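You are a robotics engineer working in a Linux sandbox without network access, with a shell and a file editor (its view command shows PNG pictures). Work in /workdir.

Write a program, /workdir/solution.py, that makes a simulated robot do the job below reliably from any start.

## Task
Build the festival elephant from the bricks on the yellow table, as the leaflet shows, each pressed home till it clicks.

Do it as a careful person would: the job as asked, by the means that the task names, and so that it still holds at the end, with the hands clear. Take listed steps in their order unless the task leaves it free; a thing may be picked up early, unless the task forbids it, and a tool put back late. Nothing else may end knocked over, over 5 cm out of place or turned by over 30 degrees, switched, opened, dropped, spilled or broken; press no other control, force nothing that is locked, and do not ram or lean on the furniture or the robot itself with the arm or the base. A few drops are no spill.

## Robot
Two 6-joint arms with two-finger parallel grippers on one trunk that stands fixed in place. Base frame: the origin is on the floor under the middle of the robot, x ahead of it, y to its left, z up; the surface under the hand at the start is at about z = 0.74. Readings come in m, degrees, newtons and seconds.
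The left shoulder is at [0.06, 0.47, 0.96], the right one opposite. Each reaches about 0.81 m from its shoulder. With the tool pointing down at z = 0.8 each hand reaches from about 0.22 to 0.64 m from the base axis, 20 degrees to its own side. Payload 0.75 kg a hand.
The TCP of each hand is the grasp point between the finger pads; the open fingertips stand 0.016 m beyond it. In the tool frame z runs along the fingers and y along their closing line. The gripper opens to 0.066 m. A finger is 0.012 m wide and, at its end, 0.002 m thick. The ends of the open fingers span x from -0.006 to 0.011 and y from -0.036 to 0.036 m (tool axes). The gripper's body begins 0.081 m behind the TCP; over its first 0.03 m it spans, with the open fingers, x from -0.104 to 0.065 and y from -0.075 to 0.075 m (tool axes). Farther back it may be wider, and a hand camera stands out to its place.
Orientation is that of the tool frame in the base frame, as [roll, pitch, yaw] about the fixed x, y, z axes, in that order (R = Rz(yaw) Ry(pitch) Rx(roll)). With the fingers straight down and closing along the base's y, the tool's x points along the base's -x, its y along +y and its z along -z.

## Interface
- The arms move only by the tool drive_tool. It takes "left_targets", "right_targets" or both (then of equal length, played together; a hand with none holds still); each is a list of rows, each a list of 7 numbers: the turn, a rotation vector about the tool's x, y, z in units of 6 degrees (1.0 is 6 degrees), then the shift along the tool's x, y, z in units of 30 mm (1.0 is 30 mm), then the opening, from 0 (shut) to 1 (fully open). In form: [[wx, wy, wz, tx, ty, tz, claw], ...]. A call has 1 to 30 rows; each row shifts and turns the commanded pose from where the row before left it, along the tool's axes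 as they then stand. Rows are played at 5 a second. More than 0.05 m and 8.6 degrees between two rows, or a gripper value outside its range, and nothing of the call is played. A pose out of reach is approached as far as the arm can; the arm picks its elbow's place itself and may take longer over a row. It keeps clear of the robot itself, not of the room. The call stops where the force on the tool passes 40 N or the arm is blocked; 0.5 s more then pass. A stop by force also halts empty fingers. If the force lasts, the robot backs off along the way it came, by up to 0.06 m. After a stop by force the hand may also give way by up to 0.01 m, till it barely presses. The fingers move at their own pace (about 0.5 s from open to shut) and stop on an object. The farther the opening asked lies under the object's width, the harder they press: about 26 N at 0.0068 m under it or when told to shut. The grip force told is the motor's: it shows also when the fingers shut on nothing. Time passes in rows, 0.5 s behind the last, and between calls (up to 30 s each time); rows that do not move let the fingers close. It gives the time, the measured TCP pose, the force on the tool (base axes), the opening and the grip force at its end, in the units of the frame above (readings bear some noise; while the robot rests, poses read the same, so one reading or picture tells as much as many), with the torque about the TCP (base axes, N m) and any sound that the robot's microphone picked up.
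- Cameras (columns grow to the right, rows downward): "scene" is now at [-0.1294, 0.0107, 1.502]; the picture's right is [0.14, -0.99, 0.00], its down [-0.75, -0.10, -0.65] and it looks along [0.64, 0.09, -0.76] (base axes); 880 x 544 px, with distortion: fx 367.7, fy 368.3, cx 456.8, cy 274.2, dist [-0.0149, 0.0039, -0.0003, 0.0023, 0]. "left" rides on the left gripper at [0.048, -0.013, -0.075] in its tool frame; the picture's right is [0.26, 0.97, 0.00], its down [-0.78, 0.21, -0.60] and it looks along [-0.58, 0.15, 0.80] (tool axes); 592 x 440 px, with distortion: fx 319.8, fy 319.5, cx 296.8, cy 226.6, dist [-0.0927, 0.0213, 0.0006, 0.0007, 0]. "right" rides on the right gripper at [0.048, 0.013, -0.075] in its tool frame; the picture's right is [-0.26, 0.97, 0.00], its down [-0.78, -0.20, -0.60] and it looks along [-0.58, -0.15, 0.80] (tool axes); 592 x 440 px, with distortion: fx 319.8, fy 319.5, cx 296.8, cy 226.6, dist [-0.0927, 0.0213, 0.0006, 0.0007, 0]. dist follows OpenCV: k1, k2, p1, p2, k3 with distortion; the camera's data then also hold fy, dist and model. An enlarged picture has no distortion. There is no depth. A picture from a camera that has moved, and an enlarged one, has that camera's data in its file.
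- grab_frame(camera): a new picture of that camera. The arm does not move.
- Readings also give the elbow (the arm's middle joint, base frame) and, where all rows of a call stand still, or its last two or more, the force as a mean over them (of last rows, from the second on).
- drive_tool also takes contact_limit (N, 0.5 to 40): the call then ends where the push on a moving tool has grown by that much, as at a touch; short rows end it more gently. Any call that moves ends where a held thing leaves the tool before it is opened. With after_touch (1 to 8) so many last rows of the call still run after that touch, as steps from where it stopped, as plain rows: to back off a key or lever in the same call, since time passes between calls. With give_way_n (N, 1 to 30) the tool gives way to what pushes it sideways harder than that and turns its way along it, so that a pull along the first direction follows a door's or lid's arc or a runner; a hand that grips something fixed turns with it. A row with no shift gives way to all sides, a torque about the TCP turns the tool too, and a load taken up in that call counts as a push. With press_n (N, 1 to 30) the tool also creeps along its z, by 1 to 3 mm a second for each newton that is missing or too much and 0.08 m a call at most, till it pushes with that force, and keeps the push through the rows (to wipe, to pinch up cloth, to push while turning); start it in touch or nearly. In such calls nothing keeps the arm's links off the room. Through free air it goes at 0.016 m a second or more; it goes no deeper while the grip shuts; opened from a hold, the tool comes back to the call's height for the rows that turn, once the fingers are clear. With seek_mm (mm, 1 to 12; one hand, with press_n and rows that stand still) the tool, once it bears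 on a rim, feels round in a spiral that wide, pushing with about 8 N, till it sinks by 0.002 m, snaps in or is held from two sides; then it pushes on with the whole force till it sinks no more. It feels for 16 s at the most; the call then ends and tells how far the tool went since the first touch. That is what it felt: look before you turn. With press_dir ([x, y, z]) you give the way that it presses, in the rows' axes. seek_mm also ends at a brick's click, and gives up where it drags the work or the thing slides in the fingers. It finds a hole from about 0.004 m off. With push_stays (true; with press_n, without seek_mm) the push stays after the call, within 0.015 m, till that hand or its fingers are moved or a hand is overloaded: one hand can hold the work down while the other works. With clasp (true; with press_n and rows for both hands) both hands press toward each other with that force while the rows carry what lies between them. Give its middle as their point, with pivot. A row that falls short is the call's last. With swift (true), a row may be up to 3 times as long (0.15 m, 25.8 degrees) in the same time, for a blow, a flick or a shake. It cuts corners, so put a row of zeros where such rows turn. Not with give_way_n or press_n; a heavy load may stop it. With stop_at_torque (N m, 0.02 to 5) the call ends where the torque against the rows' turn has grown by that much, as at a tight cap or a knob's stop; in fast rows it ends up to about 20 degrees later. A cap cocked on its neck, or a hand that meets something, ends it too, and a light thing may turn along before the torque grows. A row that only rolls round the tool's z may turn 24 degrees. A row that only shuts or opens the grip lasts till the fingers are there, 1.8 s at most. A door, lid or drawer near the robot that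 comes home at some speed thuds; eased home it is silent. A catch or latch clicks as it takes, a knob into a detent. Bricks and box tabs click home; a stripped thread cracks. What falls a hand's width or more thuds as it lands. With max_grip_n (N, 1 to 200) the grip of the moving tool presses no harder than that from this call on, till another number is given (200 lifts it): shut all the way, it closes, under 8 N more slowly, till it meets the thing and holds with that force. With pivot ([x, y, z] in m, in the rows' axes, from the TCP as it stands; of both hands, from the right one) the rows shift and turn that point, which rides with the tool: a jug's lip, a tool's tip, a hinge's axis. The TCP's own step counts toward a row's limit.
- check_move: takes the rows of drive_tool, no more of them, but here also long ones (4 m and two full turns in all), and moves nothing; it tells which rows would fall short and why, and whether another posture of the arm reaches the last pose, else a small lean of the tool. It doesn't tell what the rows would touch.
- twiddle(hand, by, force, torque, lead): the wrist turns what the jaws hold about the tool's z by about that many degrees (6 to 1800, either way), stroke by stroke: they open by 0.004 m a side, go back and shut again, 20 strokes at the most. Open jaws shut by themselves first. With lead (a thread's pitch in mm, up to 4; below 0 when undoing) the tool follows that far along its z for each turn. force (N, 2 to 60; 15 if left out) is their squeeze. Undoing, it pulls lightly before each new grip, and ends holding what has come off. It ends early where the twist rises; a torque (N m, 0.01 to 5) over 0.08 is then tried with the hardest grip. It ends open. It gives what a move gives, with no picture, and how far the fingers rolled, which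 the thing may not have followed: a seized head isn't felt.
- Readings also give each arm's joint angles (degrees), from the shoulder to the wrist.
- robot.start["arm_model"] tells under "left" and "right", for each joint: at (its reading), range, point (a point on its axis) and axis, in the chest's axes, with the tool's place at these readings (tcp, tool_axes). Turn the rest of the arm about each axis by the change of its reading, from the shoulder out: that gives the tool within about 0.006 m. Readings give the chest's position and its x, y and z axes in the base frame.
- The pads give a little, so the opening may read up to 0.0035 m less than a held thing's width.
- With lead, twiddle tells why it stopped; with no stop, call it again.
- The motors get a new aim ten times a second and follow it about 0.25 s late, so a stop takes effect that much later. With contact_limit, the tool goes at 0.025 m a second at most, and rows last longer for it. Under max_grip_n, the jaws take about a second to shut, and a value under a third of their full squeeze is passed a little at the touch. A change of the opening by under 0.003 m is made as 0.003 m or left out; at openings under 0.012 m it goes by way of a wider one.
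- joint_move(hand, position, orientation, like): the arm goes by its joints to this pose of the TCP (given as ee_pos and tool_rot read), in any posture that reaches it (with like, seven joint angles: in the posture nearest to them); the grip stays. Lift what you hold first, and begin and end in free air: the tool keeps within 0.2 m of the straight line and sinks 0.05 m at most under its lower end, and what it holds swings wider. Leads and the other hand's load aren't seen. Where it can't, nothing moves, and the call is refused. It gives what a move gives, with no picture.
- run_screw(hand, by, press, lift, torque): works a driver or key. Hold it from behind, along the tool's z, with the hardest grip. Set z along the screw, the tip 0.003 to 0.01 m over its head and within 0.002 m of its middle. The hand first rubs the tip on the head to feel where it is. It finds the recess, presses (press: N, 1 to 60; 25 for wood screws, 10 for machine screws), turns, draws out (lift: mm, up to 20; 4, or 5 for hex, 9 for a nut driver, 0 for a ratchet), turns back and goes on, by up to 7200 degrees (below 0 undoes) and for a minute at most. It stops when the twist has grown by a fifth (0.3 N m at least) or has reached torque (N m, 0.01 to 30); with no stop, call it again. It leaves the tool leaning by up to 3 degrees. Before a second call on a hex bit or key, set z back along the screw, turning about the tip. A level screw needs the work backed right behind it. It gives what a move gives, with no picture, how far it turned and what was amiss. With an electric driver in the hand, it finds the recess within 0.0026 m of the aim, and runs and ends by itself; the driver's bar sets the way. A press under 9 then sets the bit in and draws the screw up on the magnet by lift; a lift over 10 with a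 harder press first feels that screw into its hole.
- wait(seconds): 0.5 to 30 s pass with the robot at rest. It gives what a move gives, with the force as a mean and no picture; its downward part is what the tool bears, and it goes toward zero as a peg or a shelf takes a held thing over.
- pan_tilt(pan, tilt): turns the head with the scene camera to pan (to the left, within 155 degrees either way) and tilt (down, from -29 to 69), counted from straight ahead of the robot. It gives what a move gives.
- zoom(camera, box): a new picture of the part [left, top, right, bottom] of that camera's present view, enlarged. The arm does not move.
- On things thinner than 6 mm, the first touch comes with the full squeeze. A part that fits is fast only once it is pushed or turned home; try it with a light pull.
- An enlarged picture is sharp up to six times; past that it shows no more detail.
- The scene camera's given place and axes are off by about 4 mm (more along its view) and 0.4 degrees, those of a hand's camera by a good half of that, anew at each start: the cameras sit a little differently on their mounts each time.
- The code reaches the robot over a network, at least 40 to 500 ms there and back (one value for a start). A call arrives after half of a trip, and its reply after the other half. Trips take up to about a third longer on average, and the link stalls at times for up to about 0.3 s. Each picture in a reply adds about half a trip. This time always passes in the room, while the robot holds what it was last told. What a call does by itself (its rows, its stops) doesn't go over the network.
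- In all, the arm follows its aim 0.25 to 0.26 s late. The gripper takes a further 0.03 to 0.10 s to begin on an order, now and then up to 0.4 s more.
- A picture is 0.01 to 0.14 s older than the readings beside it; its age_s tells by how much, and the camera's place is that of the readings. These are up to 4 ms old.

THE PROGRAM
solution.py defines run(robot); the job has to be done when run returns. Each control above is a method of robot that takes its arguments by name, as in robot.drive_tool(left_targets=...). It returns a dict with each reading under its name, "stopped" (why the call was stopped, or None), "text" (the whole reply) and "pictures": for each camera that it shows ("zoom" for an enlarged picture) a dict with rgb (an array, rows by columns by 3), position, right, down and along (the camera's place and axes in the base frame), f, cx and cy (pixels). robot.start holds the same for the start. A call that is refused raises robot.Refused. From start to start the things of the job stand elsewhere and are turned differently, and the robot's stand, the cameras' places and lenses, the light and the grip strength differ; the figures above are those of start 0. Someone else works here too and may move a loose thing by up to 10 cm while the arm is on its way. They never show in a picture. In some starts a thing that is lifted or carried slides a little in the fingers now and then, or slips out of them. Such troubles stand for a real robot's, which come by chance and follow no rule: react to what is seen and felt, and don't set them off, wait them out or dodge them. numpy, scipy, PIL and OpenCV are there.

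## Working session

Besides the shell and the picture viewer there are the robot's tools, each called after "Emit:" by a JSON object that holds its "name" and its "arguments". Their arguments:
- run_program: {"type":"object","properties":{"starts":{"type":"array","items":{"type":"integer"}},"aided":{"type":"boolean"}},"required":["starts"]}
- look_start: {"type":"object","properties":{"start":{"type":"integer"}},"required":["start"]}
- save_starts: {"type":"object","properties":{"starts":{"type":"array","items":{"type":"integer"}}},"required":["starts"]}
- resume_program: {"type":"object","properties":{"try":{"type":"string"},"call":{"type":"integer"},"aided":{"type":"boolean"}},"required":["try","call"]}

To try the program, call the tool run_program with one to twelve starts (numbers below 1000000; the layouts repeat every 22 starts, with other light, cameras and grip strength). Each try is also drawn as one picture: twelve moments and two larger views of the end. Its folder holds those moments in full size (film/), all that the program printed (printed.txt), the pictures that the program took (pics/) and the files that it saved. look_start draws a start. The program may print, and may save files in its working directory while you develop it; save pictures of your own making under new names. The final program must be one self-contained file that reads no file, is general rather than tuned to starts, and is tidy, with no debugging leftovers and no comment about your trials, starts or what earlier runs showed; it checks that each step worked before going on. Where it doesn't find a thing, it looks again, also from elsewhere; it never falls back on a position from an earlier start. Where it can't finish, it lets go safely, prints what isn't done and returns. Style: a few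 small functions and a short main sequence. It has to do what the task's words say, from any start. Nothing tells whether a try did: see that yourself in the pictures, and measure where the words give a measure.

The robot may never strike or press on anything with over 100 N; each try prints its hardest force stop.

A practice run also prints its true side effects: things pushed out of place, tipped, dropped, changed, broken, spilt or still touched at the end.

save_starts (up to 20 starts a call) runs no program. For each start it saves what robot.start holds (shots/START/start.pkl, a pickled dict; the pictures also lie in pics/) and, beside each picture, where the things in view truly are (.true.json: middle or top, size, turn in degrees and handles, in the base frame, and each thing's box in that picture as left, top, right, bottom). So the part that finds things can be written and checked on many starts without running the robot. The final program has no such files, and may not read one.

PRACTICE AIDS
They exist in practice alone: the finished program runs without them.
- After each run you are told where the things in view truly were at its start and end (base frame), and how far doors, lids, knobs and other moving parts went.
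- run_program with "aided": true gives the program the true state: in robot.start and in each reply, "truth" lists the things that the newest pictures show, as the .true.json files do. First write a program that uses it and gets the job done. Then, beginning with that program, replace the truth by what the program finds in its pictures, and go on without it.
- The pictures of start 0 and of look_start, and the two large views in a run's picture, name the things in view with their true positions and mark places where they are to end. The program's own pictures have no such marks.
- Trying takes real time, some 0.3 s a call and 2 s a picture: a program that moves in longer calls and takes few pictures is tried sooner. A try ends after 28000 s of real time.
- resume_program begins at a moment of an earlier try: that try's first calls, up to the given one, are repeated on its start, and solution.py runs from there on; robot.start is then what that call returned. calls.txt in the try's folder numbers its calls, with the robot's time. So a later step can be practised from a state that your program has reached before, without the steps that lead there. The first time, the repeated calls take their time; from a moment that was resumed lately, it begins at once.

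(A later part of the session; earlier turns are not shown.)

View /workdir/runs/094_start4408/film.png

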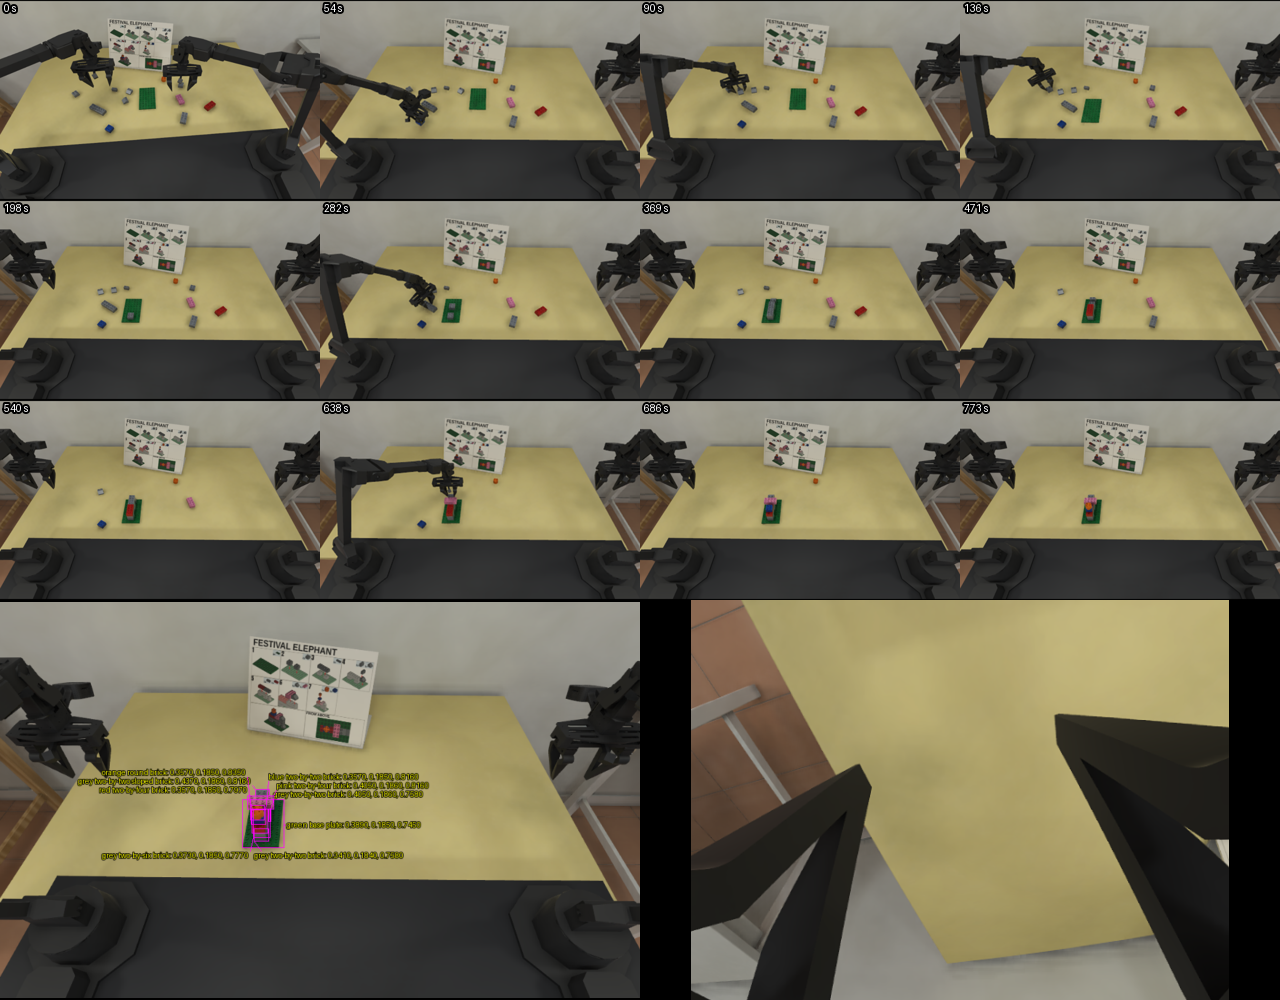

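View /workdir/runs/094_start4417/film.png

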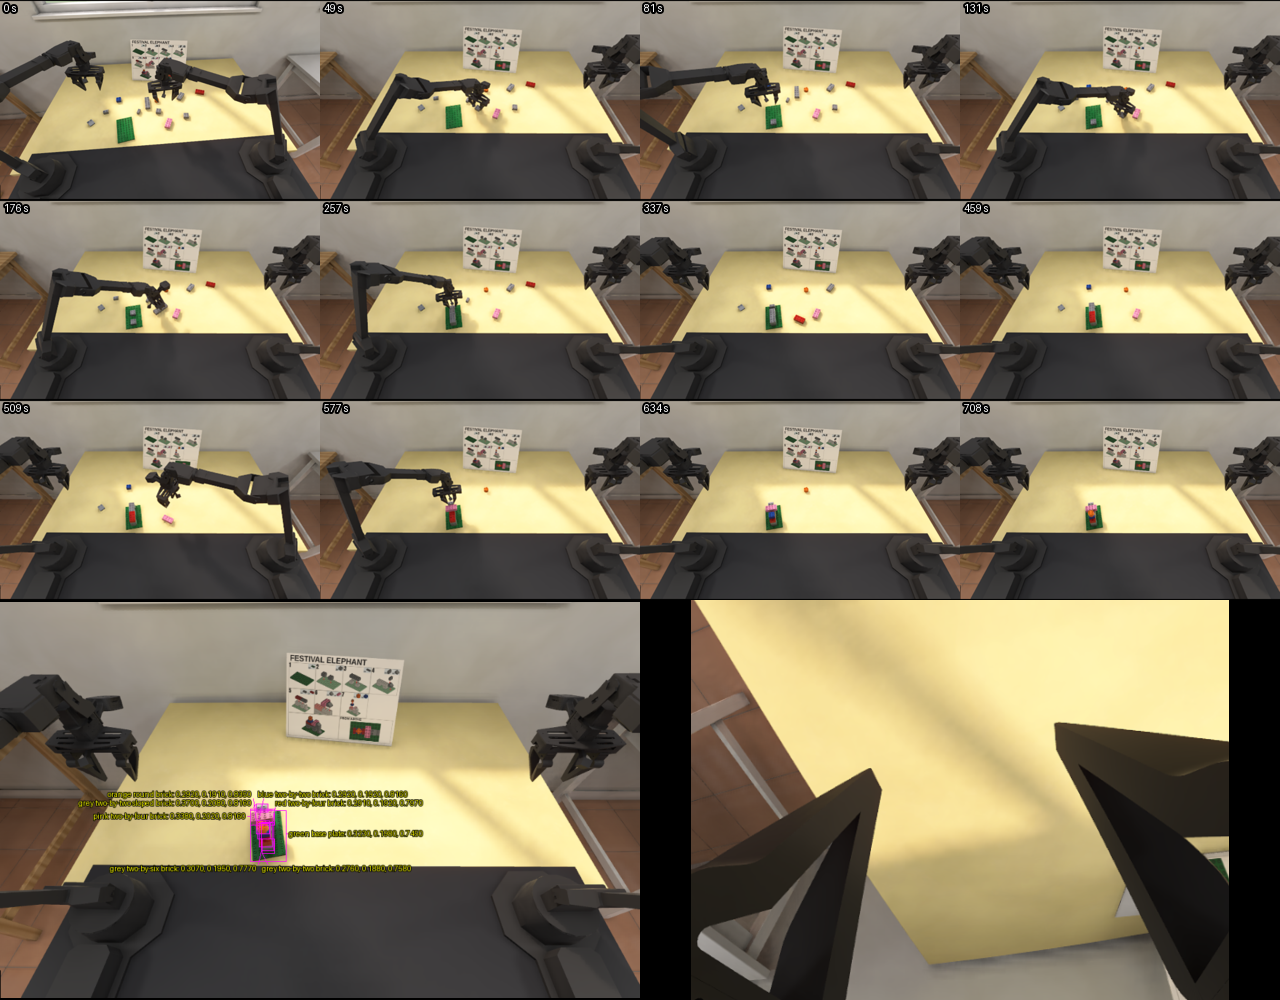

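Emit:
{"name": "run_program", "arguments": {"starts": [4420,4421,4422,4423,4424,4425,4426,4427,4428,4429]}}

```text
start 4420: the program ran to its end; ended at 975 s after 787 calls; force stops 0; side effects: none; picture: runs/095_start4420/film.png
truly, at the start (base frame, m): green base plate middle [0.473, 0.049, 0.745], turned -176.0 degrees; grey two-by-two brick middle [0.541, 0.295, 0.752], turned 50.0 degrees; grey two-by-two brick middle [0.467, -0.061, 0.752], turned 8.0 degrees; grey two-by-six brick middle [0.606, -0.092, 0.752], turned -160.0 degrees; grey two-by-two sloped brick middle [0.242, 0.166, 0.752], turned 18.0 degrees; grey one-by-two brick middle [0.62, 0.034, 0.752], turned -110.0 degrees; red two-by-four brick middle [0.587, -0.242, 0.752], turned -46.0 degrees; grey two-by-four brick middle [0.451, -0.372, 0.752], turned -104.0 degrees; pink two-by-four brick middle [0.342, -0.004, 0.752], turned 92.0 degrees; grey two-by-two sloped brick middle [0.508, 0.191, 0.752], turned -45.0 degrees; blue two-by-two brick middle [0.439, 0.273, 0.752], turned -158.0 degrees; orange round brick middle [0.268, -0.092, 0.752], turned 52.0 degrees
truly, at the end (base frame, m): green base plate middle [0.396, 0.201, 0.745], turned -175.0 degrees; grey two-by-two brick middle [0.348, 0.197, 0.758], turned 95.0 degrees; grey two-by-six brick middle [0.38, 0.2, 0.777], turned 5.0 degrees; grey two-by-two sloped brick middle [0.444, 0.206, 0.816], turned 5.0 degrees; red two-by-four brick middle [0.364, 0.198, 0.796], turned -175.0 degrees; pink two-by-four brick middle [0.412, 0.203, 0.816], turned 95.0 degrees; blue two-by-two brick middle [0.364, 0.198, 0.816], turned -85.0 degrees; orange round brick middle [0.364, 0.198, 0.835], turned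 5.0 degrees
The elephant is built.

start 4421: the program ran to its end; ended at 1348 s after 1155 calls; force stops 0; side effects: none; picture: runs/095_start4421/film.png
truly, at the start (base frame, m): green base plate middle [0.568, -0.207, 0.745], turned -17.0 degrees; grey two-by-two brick middle [0.649, 0.199, 0.752], turned -30.0 degrees; grey two-by-two brick middle [0.537, -0.329, 0.752], turned 25.0 degrees; grey two-by-six brick middle [0.567, 0.246, 0.752], turned -72.0 degrees; grey two-by-two sloped brick middle [0.632, 0.122, 0.752], turned -37.0 degrees; grey one-by-two brick middle [0.492, 0.243, 0.752], turned -61.0 degrees; red two-by-four brick middle [0.505, 0.049, 0.752], turned 149.0 degrees; grey two-by-four brick middle [0.34, -0.196, 0.752], turned -71.0 degrees; pink two-by-four brick middle [0.352, -0.075, 0.752], turned -94.0 degrees; grey two-by-two sloped brick middle [0.444, -0.037, 0.752], turned 112.0 degrees; blue two-by-two brick middle [0.501, 0.376, 0.752], turned -104.0 degrees; orange round brick middle [0.376, 0.035, 0.752], turned 82.0 degrees
truly, at the end (base frame, m): green base plate middle [0.47, -0.286, 0.745], turned -16.0 degrees; grey two-by-two brick middle [0.455, -0.282, 0.758], turned 164.0 degrees; grey two-by-two brick middle [0.517, -0.3, 0.758], turned -16.0 degrees; grey two-by-six brick middle [0.486, -0.291, 0.777], turned 164.0 degrees; grey two-by-two sloped brick middle [0.424, -0.273, 0.816], turned 164.0 degrees; grey one-by-two brick middle [0.417, -0.271, 0.777], turned -106.0 degrees; grey two-by-four brick middle [0.44, -0.277, 0.797], turned 164.0 degrees; pink two-by-four brick middle [0.455, -0.282, 0.816], turned -106.0 degrees; grey two-by-two sloped brick middle [0.409, -0.268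, 0.758], turned 164.0 degrees; blue two-by-two brick middle [0.501, -0.295, 0.816], turned 164.0 degrees; orange round brick middle [0.501, -0.295, 0.835], turned -16.0 degrees
Looking again: a thing seems to have moved
Looking again: the grey slope was not made out rightly from afar
Looking again: the grey 1x2 is not to be seen
Looking again: the grey 1x2 is not to be seen
Looking again: the grey 1x2 is not where it was seen
Looking again: the grey 1x2 is not to be seen
Looking again: the grey slope was not made out rightly from afar
Looking again: the grey 1x2 is not to be seen
Looking again: the grey 1x2 is not to be seen
Looking again: the grey 1x2 is not to be seen
Looking again: the grey 1x2 is not to be seen
The elephant is built.

start 4422: the program ran to its end; ended at 919 s after 1070 calls; force stops 0; side effects: none; picture: runs/095_start4422/film.png
truly, at the start (base frame, m): green base plate middle [0.514, 0.044, 0.745], turned -89.0 degrees; grey two-by-two brick middle [0.623, 0.08, 0.752], turned -113.0 degrees; grey two-by-two brick middle [0.586, -0.113, 0.752], turned -100.0 degrees; grey two-by-six brick middle [0.628, 0.362, 0.752], turned 173.0 degrees; grey two-by-two sloped brick middle [0.605, 0.148, 0.752], turned -82.0 degrees; grey one-by-two brick middle [0.292, 0.201, 0.752], turned 121.0 degrees; red two-by-four brick middle [0.478, -0.149, 0.752], turned 122.0 degrees; grey two-by-four brick middle [0.468, -0.078, 0.752], turned -179.0 degrees; pink two-by-four brick middle [0.371, -0.058, 0.752], turned 122.0 degrees; grey two-by-two sloped brick middle [0.424, 0.414, 0.752], turned -21.0 degrees; blue two-by-two brick middle [0.394, 0.14, 0.752], turned 96.0 degrees; orange round brick middle [0.534, 0.21,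 0.752], turned -37.0 degrees
truly, at the end (base frame, m): green base plate middle [0.423, 0.185, 0.745], turned -89.0 degrees; grey two-by-two brick middle [0.424, 0.137, 0.758], turned -179.0 degrees; grey two-by-two brick middle [0.423, 0.201, 0.758], turned -179.0 degrees; grey two-by-six brick middle [0.424, 0.169, 0.777], turned 91.0 degrees; grey two-by-two sloped brick middle [0.422, 0.234, 0.816], turned 91.0 degrees; grey one-by-two brick middle [0.422, 0.241, 0.777], turned 1.0 degrees; red two-by-four brick middle [0.424, 0.153, 0.797], turned -89.0 degrees; grey two-by-four brick middle [0.422, 0.217, 0.797], turned -89.0 degrees; pink two-by-four brick middle [0.423, 0.202, 0.816], turned -179.0 degrees; grey two-by-two sloped brick middle [0.422, 0.249, 0.758], turned 91.0 degrees; blue two-by-two brick middle [0.424, 0.153, 0.816], turned 91.0 degrees; orange round brick middle [0.423, 0.154, 0.835], turned -89.0 degrees
Looking again: a thing seems to have moved
Looking again: a thing seems to have moved
Looking again: a thing seems to have moved
Looking again: the grey 2x2 has slid too far in the fingers
Looking again: the grey slope does not go on its studs
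The elephant is built.

start 4423: the program ran to its end; ended at 893 s after 770 calls; force stops 0; side effects: none; picture: runs/095_start4423/film.png
truly, at the start (base frame, m): green base plate middle [0.501, -0.264, 0.745], turned -92.0 degrees; grey two-by-two brick middle [0.385, -0.093, 0.752], turned -126.0 degrees; grey two-by-two brick middle [0.394, -0.175, 0.752], turned -75.0 degrees; grey two-by-six brick middle [0.406, 0.195, 0.752], turned -104.0 degrees; grey two-by-two sloped brick middle [0.553, -0.109, 0.752], turned -134.0 degrees; grey one-by-two brick middle [0.475, -0.098, 0.752], turned -79.0 degrees; red two-by-four brick middle [0.638, -0.218, 0.752], turned -23.0 degrees; grey two-by-four brick middle [0.329, -0.171, 0.752], turned 98.0 degrees; pink two-by-four brick middle [0.627, -0.545, 0.752], turned -51.0 degrees; grey two-by-two sloped brick middle [0.419, 0.009, 0.752], turned -98.0 degrees; blue two-by-two brick middle [0.476, 0.056, 0.752], turned 91.0 degrees; orange round brick middle [0.563, -0.408, 0.752], turned 70.0 degrees
truly, at the end (base frame, m): green base plate middle [0.494, -0.266, 0.745], turned -95.0 degrees; grey two-by-two brick middle [0.495, -0.25, 0.758], turned -95.0 degrees; grey two-by-two brick middle [0.49, -0.313, 0.758], turned -5.0 degrees; grey two-by-six brick middle [0.492, -0.282, 0.777], turned -95.0 degrees; grey two-by-two sloped brick middle [0.497, -0.218, 0.816], turned 85.0 degrees; grey one-by-two brick middle [0.498, -0.21, 0.777], turned -5.0 degrees; red two-by-four brick middle [0.491, -0.298, 0.797], turned 85.0 degrees; grey two-by-four brick middle [0.496, -0.234, 0.797], turned 85.0 degrees; pink two-by-four brick middle [0.495, -0.25, 0.816], turned -5.0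 degrees; grey two-by-two sloped brick middle [0.499, -0.202, 0.758], turned 85.0 degrees; blue two-by-two brick middle [0.491, -0.298, 0.816], turned 175.0 degrees; orange round brick middle [0.491, -0.298, 0.835], turned 175.0 degrees
Looking again: a thing seems to have moved
Looking again: a thing seems to have moved
Looking again: the grey 2x4 was not made out rightly from afar
The elephant is built.

start 4424: the program ran to its end; ended at 808 s after 890 calls; force stops 0; side effects: none; picture: runs/095_start4424/film.png
truly, at the start (base frame, m): green base plate middle [0.439, -0.247, 0.745], turned -105.0 degrees; grey two-by-two brick middle [0.599, 0.141, 0.752], turned 63.0 degrees; grey two-by-two brick middle [0.577, -0.164, 0.752], turned -54.0 degrees; grey two-by-six brick middle [0.474, 0.311, 0.752], turned 111.0 degrees; grey two-by-two sloped brick middle [0.569, 0.246, 0.752], turned -70.0 degrees; grey one-by-two brick middle [0.359, 0.421, 0.752], turned -140.0 degrees; red two-by-four brick middle [0.497, -0.056, 0.752], turned -106.0 degrees; grey two-by-four brick middle [0.474, 0.073, 0.752], turned -173.0 degrees; pink two-by-four brick middle [0.347, 0.184, 0.752], turned -22.0 degrees; grey two-by-two sloped brick middle [0.389, 0.022, 0.752], turned -11.0 degrees; blue two-by-two brick middle [0.624, 0.255, 0.752], turned 79.0 degrees; orange round brick middle [0.548, 0.055, 0.752], turned -28.0 degrees
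truly, at the end (base frame, m): green base plate middle [0.434, -0.254, 0.745], turned -105.0 degrees; grey two-by-two brick middle [0.438, -0.238, 0.758], turned 75.0 degrees; grey two-by-two brick middle [0.422, -0.3, 0.758], turned -15.0 degrees; grey two-by-six brick middle [0.43, -0.269, 0.777], turned -105.0 degrees; grey two-by-two sloped brick middle [0.447, -0.207, 0.816], turned 75.0 degrees; grey one-by-two brick middle [0.449, -0.2, 0.777], turned 165.0 degrees; red two-by-four brick middle [0.426, -0.284, 0.797], turned -105.0 degrees; grey two-by-four brick middle [0.442, -0.223, 0.797], turned 75.0 degrees; pink two-by-four brick middle [0.438, -0.238, 0.816], turned 165.0 degrees; grey two-by-two sloped brick middle [0.451, -0.192, 0.758], turned 75.0 degrees; blue two-by-two brick middle [0.425, -0.284, 0.816], turned -15.0 degrees; orange round brick middle [0.425, -0.284, 0.835], turned -15.0 degrees
Looking again: the right hand was stopped: stopped in row 6 (right hand): the held thing left the tool; the commanded pose is now the measured one
Looking again: the right hand was stopped: stopped in row 5 (right hand): the held thing left the tool; the commanded pose is now the measured one
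Looking again: the left hand was stopped: stopped in row 5 (left hand): the held thing left the tool; the commanded pose is now the measured one
The elephant is built.

start 4425: the program ran to its end; ended at 828 s after 884 calls; force stops 0; side effects: none; picture: runs/095_start4425/film.png
truly, at the start (base frame, m): green base plate middle [0.302, 0.004, 0.745], turned -70.0 degrees; grey two-by-two brick middle [0.426, -0.138, 0.752], turned 115.0 degrees; grey two-by-two brick middle [0.564, -0.106, 0.752], turned 23.0 degrees; grey two-by-six brick middle [0.582, 0.099, 0.752], turned 60.0 degrees; grey two-by-two sloped brick middle [0.66, 0.1, 0.752], turned -162.0 degrees; grey one-by-two brick middle [0.396, 0.183, 0.752], turned 121.0 degrees; red two-by-four brick middle [0.469, -0.289, 0.752], turned 91.0 degrees; grey two-by-four brick middle [0.482, -0.132, 0.752], turned 82.0 degrees; pink two-by-four brick middle [0.287, -0.3, 0.752], turned -23.0 degrees; grey two-by-two sloped brick middle [0.485, 0.195, 0.752], turned 53.0 degrees; blue two-by-two brick middle [0.59, 0.306, 0.752], turned 21.0 degrees; orange round brick middle [0.547, 0.004, 0.752], turned 77.0 degrees
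truly, at the end (base frame, m): green base plate middle [0.387, 0.185, 0.745], turned -70.0 degrees; grey two-by-two brick middle [0.403, 0.14, 0.758], turned 111.0 degrees; grey two-by-two brick middle [0.381, 0.2, 0.758], turned 21.0 degrees; grey two-by-six brick middle [0.392, 0.17, 0.777], turned 110.0 degrees; grey two-by-two sloped brick middle [0.37, 0.23, 0.816], turned 111.0 degrees; grey one-by-two brick middle [0.367, 0.238, 0.777], turned -159.0 degrees; red two-by-four brick middle [0.398, 0.155, 0.797], turned 110.0 degrees; grey two-by-four brick middle [0.375, 0.215, 0.797], turned 111.0 degrees; pink two-by-four brick middle [0.381, 0.2, 0.816], turned -159.0 degrees; grey two-by-two sloped brick middle [0.364, 0.245, 0.758], turned 110.0 degrees; blue two-by-two brick middle [0.398, 0.156, 0.816], turned -69.0 degrees; orange round brick middle [0.398, 0.156, 0.835], turned 21.0 degrees
Looking again: a thing seems to have moved
The elephant is built.

start 4426: the program ran to its end; ended at 649 s after 678 calls; force stops 0; side effects: none; picture: runs/095_start4426/film.png
truly, at the start (base frame, m): green base plate middle [0.39, 0.274, 0.745], turned -79.0 degrees; grey two-by-two brick middle [0.592, 0.406, 0.752], turned -24.0 degrees; grey two-by-two brick middle [0.643, -0.058, 0.752], turned -68.0 degrees; grey two-by-six brick middle [0.609, 0.106, 0.752], turned 8.0 degrees; grey two-by-two sloped brick middle [0.513, 0.185, 0.752], turned 12.0 degrees; grey one-by-two brick middle [0.318, 0.417, 0.752], turned 169.0 degrees; red two-by-four brick middle [0.513, -0.079, 0.752], turned -154.0 degrees; grey two-by-four brick middle [0.427, 0.012, 0.752], turned -82.0 degrees; pink two-by-four brick middle [0.487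, 0.125, 0.752], turned 9.0 degrees; grey two-by-two sloped brick middle [0.553, 0.326, 0.752], turned 110.0 degrees; blue two-by-two brick middle [0.542, 0.254, 0.752], turned -47.0 degrees; orange round brick middle [0.212, -0.001, 0.752], turned -170.0 degrees
truly, at the end (base frame, m): green base plate middle [0.394, 0.273, 0.745], turned -80.0 degrees; grey two-by-two brick middle [0.403, 0.226, 0.758], turned -80.0 degrees; grey two-by-two brick middle [0.392, 0.289, 0.758], turned 10.0 degrees; grey two-by-six brick middle [0.397, 0.258, 0.777], turned -80.0 degrees; grey two-by-two sloped brick middle [0.386, 0.321, 0.816], turned 100.0 degrees; grey one-by-two brick middle [0.384, 0.328, 0.777], turned 10.0 degrees; red two-by-four brick middle [0.4, 0.242, 0.797], turned -80.0 degrees; grey two-by-four brick middle [0.389, 0.305, 0.797], turned -80.0 degrees; pink two-by-four brick middle [0.391, 0.289, 0.816], turned 10.0 degrees; grey two-by-two sloped brick middle [0.383, 0.336, 0.758], turned 100.0 degrees; blue two-by-two brick middle [0.4, 0.242, 0.816], turned -80.0 degrees; orange round brick middle [0.4, 0.242, 0.835], turned -80.0 degrees
The elephant is built.

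start 4427: the program ran to its end; ended at 165 s after 185 calls; force stops 0; side effects: elephant is still touched; picture: runs/095_start4427/film.png
truly, at the start (base frame, m): green base plate middle [0.357, 0.001, 0.745], turned -152.0 degrees; grey two-by-two brick middle [0.631, 0.225, 0.752], turned -145.0 degrees; grey two-by-two brick middle [0.493, -0.287, 0.752], turned 146.0 degrees; grey two-by-six brick middle [0.534, -0.077, 0.752], turned -100.0 degrees; grey two-by-two sloped brick middle [0.323, 0.247, 0.752], turned 49.0 degrees; grey one-by-two brick middle [0.514, 0.239, 0.752], turned 69.0 degrees; red two-by-four brick middle [0.438, -0.212, 0.752], turned 92.0 degrees; grey two-by-four brick middle [0.299, -0.183, 0.752], turned 170.0 degrees; pink two-by-four brick middle [0.64, -0.109, 0.752], turned -117.0 degrees; grey two-by-two sloped brick middle [0.563, 0.22, 0.752], turned -108.0 degrees; blue two-by-two brick middle [0.501, 0.084, 0.752], turned -22.0 degrees; orange round brick middle [0.555, -0.242, 0.752], turned -139.0 degrees
truly, at the end (base frame, m): green base plate middle [0.301, 0.466, 1.026], turned -90.0 degrees; grey two-by-two brick middle [0.631, 0.225, 0.752], turned -145.0 degrees; grey two-by-two brick middle [0.493, -0.287, 0.752], turned 146.0 degrees; grey two-by-six brick middle [0.534, -0.077, 0.752], turned -100.0 degrees; grey two-by-two sloped brick middle [0.296, 0.305, 0.752], turned -5.0 degrees; grey one-by-two brick middle [0.514, 0.239, 0.752], turned 69.0 degrees; red two-by-four brick middle [0.438, -0.212, 0.752], turned 92.0 degrees; grey two-by-four brick middle [0.299, -0.183, 0.752], turned 170.0 degrees; pink two-by-four brick middle [0.64, -0.109, 0.752], turned -117.0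 degrees; grey two-by-two sloped brick middle [0.563, 0.22, 0.752], turned -108.0 degrees; blue two-by-two brick middle [0.501, 0.084, 0.752], turned -22.0 degrees; orange round brick middle [0.555, -0.242, 0.752], turned -139.0 degrees
Looking again: the plate is not to be seen
Looking again: the plate is not to be seen
Looking again: the plate is not to be seen
Looking again: the plate is not to be seen
Looking again: the plate is not to be seen
Looking again: the plate is not to be seen
Looking again: the plate is not to be seen
Looking again: the plate is not to be seen
Looking again: the plate is not to be seen
Looking again: the plate is not to be seen
Looking again: the plate is not to be seen
Looking again: the plate is not to be seen
Looking again: the plate is not to be seen
Looking again: the plate is not to be seen
Not done: the grey 2x2 is not on; the grey 2x2 is not on; the grey 2x6 is not on; the grey slope is not on; the grey 1x2 is not on; the red 2x4 is not on; the grey 2x4 is not on; the pink 2x4 is not on; the grey slope is not on; the blue 2x2 is not on; the orange round is not on; the last check, as the plate is not to be seen

start 4428: the program ran to its end; ended at 980 s after 800 calls; force stops 0; side effects: none; picture: runs/095_start4428/film.png
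truly, at the start (base frame, m): green base plate middle [0.492, 0.07, 0.745], turned -167.0 degrees; grey two-by-two brick middle [0.487, 0.215, 0.752], turned -91.0 degrees; grey two-by-two brick middle [0.502, -0.122, 0.752], turned -159.0 degrees; grey two-by-six brick middle [0.633, 0.286, 0.752], turned -130.0 degrees; grey two-by-two sloped brick middle [0.675, 0.142, 0.752], turned -74.0 degrees; grey one-by-two brick middle [0.256, 0.178, 0.752], turned 8.0 degrees; red two-by-four brick middle [0.51, -0.218, 0.752], turned -109.0 degrees; grey two-by-four brick middle [0.669, -0.242, 0.752], turned 59.0 degrees; pink two-by-four brick middle [0.408, -0.255, 0.752], turned -104.0 degrees; grey two-by-two sloped brick middle [0.511, -0.046, 0.752], turned 163.0 degrees; blue two-by-two brick middle [0.315, -0.007, 0.752], turned 85.0 degrees; orange round brick middle [0.424, -0.117, 0.752], turned -173.0 degrees
truly, at the end (base frame, m): green base plate middle [0.411, 0.195, 0.745], turned -166.0 degrees; grey two-by-two brick middle [0.364, 0.184, 0.758], turned -76.0 degrees; grey two-by-six brick middle [0.396, 0.192, 0.777], turned -166.0 degrees; grey two-by-two sloped brick middle [0.457, 0.207, 0.816], turned 14.0 degrees; red two-by-four brick middle [0.38, 0.188, 0.797], turned -166.0 degrees; pink two-by-four brick middle [0.426, 0.199, 0.816], turned 104.0 degrees; blue two-by-two brick middle [0.38, 0.188, 0.816], turned -166.0 degrees; orange round brick middle [0.38, 0.188, 0.835], turned -76.0 degrees
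The elephant is built.

start 4429: the program ran to its end; ended at 856 s after 856 calls; force stops 0; side effects: none; picture: runs/095_start4429/film.png
truly, at the start (base frame, m): green base plate middle [0.485, -0.016, 0.745], turned -67.0 degrees; grey two-by-two brick middle [0.485, 0.11, 0.752], turned 175.0 degrees; grey two-by-two brick middle [0.41, -0.226, 0.752], turned -42.0 degrees; grey two-by-six brick middle [0.619, 0.281, 0.752], turned 151.0 degrees; grey two-by-two sloped brick middle [0.462, 0.428, 0.752], turned -180.0 degrees; grey one-by-two brick middle [0.465, 0.324, 0.752], turned -174.0 degrees; red two-by-four brick middle [0.338, 0.034, 0.752], turned -158.0 degrees; grey two-by-four brick middle [0.659, -0.088, 0.752], turned 174.0 degrees; pink two-by-four brick middle [0.353, 0.142, 0.752], turned 70.0 degrees; grey two-by-two sloped brick middle [0.643, 0.126, 0.752], turned 71.0 degrees; blue two-by-two brick middle [0.323, 0.29, 0.752], turned 6.0 degrees; orange round brick middle [0.543, -0.2, 0.752], turned 171.0 degrees
truly, at the end (base frame, m): green base plate middle [0.408, -0.189, 0.745], turned -65.0 degrees; grey two-by-two brick middle [0.401, -0.175, 0.758], turned 115.0 degrees; grey two-by-two brick middle [0.429, -0.232, 0.758], turned 115.0 degrees; grey two-by-six brick middle [0.415, -0.204, 0.777], turned 115.0 degrees; grey two-by-two sloped brick middle [0.381, -0.131, 0.758], turned 115.0 degrees; grey one-by-two brick middle [0.384, -0.139, 0.777], turned -155.0 degrees; red two-by-four brick middle [0.422, -0.218, 0.797], turned 115.0 degrees; grey two-by-four brick middle [0.394, -0.16, 0.797], turned -65.0 degrees; pink two-by-four brick middle [0.401, -0.175, 0.816], turned 25.0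 degrees; grey two-by-two sloped brick middle [0.387, -0.146, 0.816], turned 115.0 degrees; blue two-by-two brick middle [0.422, -0.218, 0.816], turned 25.0 degrees; orange round brick middle [0.421, -0.218, 0.835], turned -65.0 degrees
Looking again: a thing seems to have moved
Looking again: the grey 1x2 was not made out rightly from afar
The elephant is built.
```

View /workdir/runs/095_start4427/film.png

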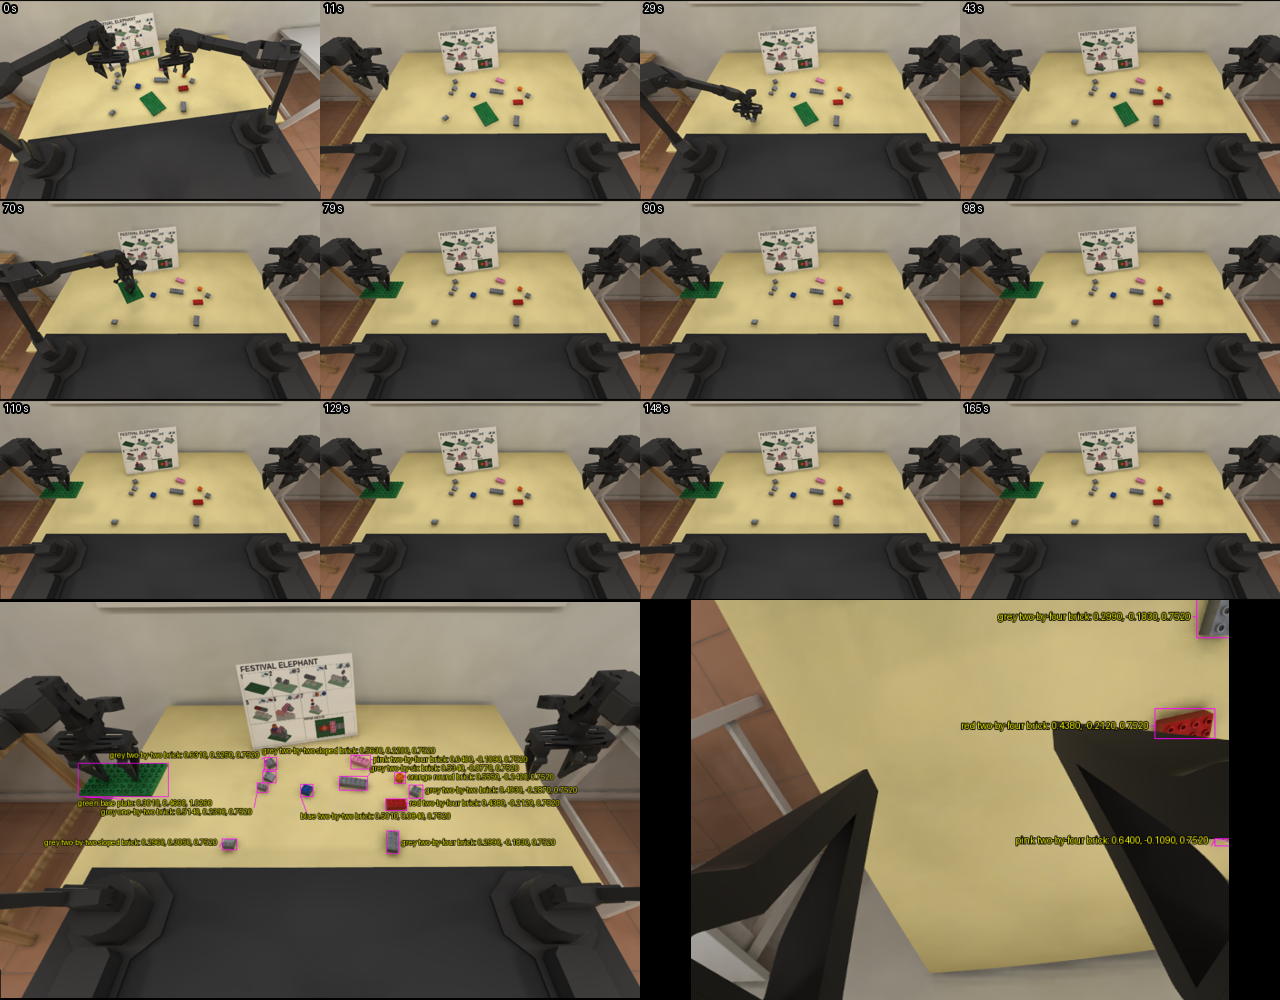

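```bash
cd /workdir && cut -c1-260 runs/095_start4427/calls.txt | head -130; ls runs/095_start4427/pics | head -100
```

```text
1 1.4 s pan_tilt
2 3.5 s joint_move
3 5.7 s joint_move
4 6.1 s grab_frame
5 6.7 s zoom
6 7.3 s zoom
7 8.0 s zoom
8 8.6 s zoom
9 9.2 s zoom
10 9.9 s zoom
11 10.5 s zoom
12 11.1 s zoom
13 18.6 s joint_move
14 19.0 s grab_frame
15 21.4 s drive_tool
16 21.9 s grab_frame
17 23.4 s joint_move
18 23.8 s grab_frame
19 25.6 s drive_tool
20 29.3 s drive_tool
21 29.7 s grab_frame
22 31.1 s joint_move
23 32.3 s joint_move
24 33.6 s drive_tool
25 34.8 s joint_move
26 36.4 s drive_tool
27 37.7 s drive_tool
28 39.2 s drive_tool
29 41.1 s drive_tool
30 42.9 s joint_move
31 43.3 s grab_frame
32 43.9 s zoom
33 44.5 s zoom
34 45.1 s zoom
35 45.7 s zoom
36 46.4 s zoom
37 47.0 s zoom
38 47.6 s zoom
39 48.2 s zoom
40 55.7 s joint_move
41 56.1 s grab_frame
42 58.4 s drive_tool
43 59.5 s joint_move
44 60.7 s joint_move
45 64.4 s drive_tool
46 65.7 s drive_tool
47 67.1 s drive_tool
48 68.4 s drive_tool
49 70.4 s drive_tool
50 72.3 s joint_move
51 72.7 s grab_frame
52 73.3 s zoom
53 73.9 s zoom
54 74.6 s zoom
55 75.2 s zoom
56 75.8 s zoom
57 76.5 s zoom
58 77.1 s zoom
59 77.8 s zoom
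60 79.0 s grab_frame
61 79.7 s zoom
62 80.3 s zoom
63 81.1 s zoom
64 81.8 s zoom
65 82.4 s zoom
66 83.0 s zoom
67 83.7 s zoom
68 84.3 s zoom
69 85.4 s grab_frame
70 86.0 s zoom
71 86.7 s zoom
72 87.3 s zoom
73 88.0 s zoom
74 88.6 s zoom
75 89.2 s zoom
76 89.8 s zoom
77 90.5 s zoom
78 91.6 s grab_frame
79 92.3 s zoom
80 92.9 s zoom
81 93.5 s zoom
82 94.2 s zoom
83 94.8 s zoom
84 95.4 s zoom
85 96.0 s zoom
86 96.7 s zoom
87 97.9 s grab_frame
88 98.5 s zoom
89 99.2 s zoom
90 100.0 s zoom
91 100.6 s zoom
92 101.2 s zoom
93 101.8 s zoom
94 102.4 s zoom
95 103.1 s zoom
96 104.3 s grab_frame
97 104.9 s zoom
98 105.5 s zoom
99 106.2 s zoom
100 106.8 s zoom
101 107.4 s zoom
102 108.1 s zoom
103 108.7 s zoom
104 109.3 s zoom
105 110.4 s grab_frame
106 111.0 s zoom
107 111.6 s zoom
108 112.3 s zoom
109 112.9 s zoom
110 113.5 s zoom
111 114.1 s zoom
112 114.8 s zoom
113 115.4 s zoom
114 116.7 s grab_frame
115 117.3 s zoom
116 117.9 s zoom
117 118.5 s zoom
118 119.2 s zoom
119 119.8 s zoom
120 120.4 s zoom
121 121.0 s zoom
122 121.7 s zoom
123 122.9 s grab_frame
124 123.5 s zoom
125 124.2 s zoom
126 124.8 s zoom
127 125.4 s zoom
128 126.0 s zoom
129 126.7 s zoom
130 127.3 s zoom
000_left.json
000_left.png
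000_right.json
000_right.png
000_scene.json
000_scene.png
005_scene.json
005_scene.png
006_zoom.json
006_zoom.png
007_zoom.json
007_zoom.png
008_zoom.json
008_zoom.png
009_zoom.json
009_zoom.png
010_zoom.json
010_zoom.png
011_zoom.json
011_zoom.png
012_zoom.json
012_zoom.png
013_zoom.json
013_zoom.png
017_left.json
017_left.png
019_left.json
019_left.png
021_left.json
021_left.png
026_left.json
026_left.png
038_scene.json
038_scene.png
039_zoom.json
039_zoom.png
040_zoom.json
040_zoom.png
041_zoom.json
041_zoom.png
042_zoom.json
042_zoom.png
043_zoom.json
043_zoom.png
044_zoom.json
044_zoom.png
045_zoom.json
045_zoom.png
046_zoom.json
046_zoom.png
049_left.json
049_left.png
061_scene.json
061_scene.png
062_zoom.json
062_zoom.png
063_zoom.json
063_zoom.png
064_zoom.json
064_zoom.png
065_zoom.json
065_zoom.png
066_zoom.json
066_zoom.png
067_zoom.json
067_zoom.png
068_zoom.json
068_zoom.png
069_zoom.json
069_zoom.png
071_scene.json
071_scene.png
072_zoom.json
072_zoom.png
073_zoom.json
073_zoom.png
074_zoom.json
074_zoom.png
075_zoom.json
075_zoom.png
076_zoom.json
076_zoom.png
077_zoom.json
077_zoom.png
078_zoom.json
078_zoom.png
079_zoom.json
079_zoom.png
081_scene.json
081_scene.png
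082_zoom.json
082_zoom.png
083_zoom.json
083_zoom.png
084_zoom.json
084_zoom.png
085_zoom.json
085_zoom.png
086_zoom.json
086_zoom.png
```

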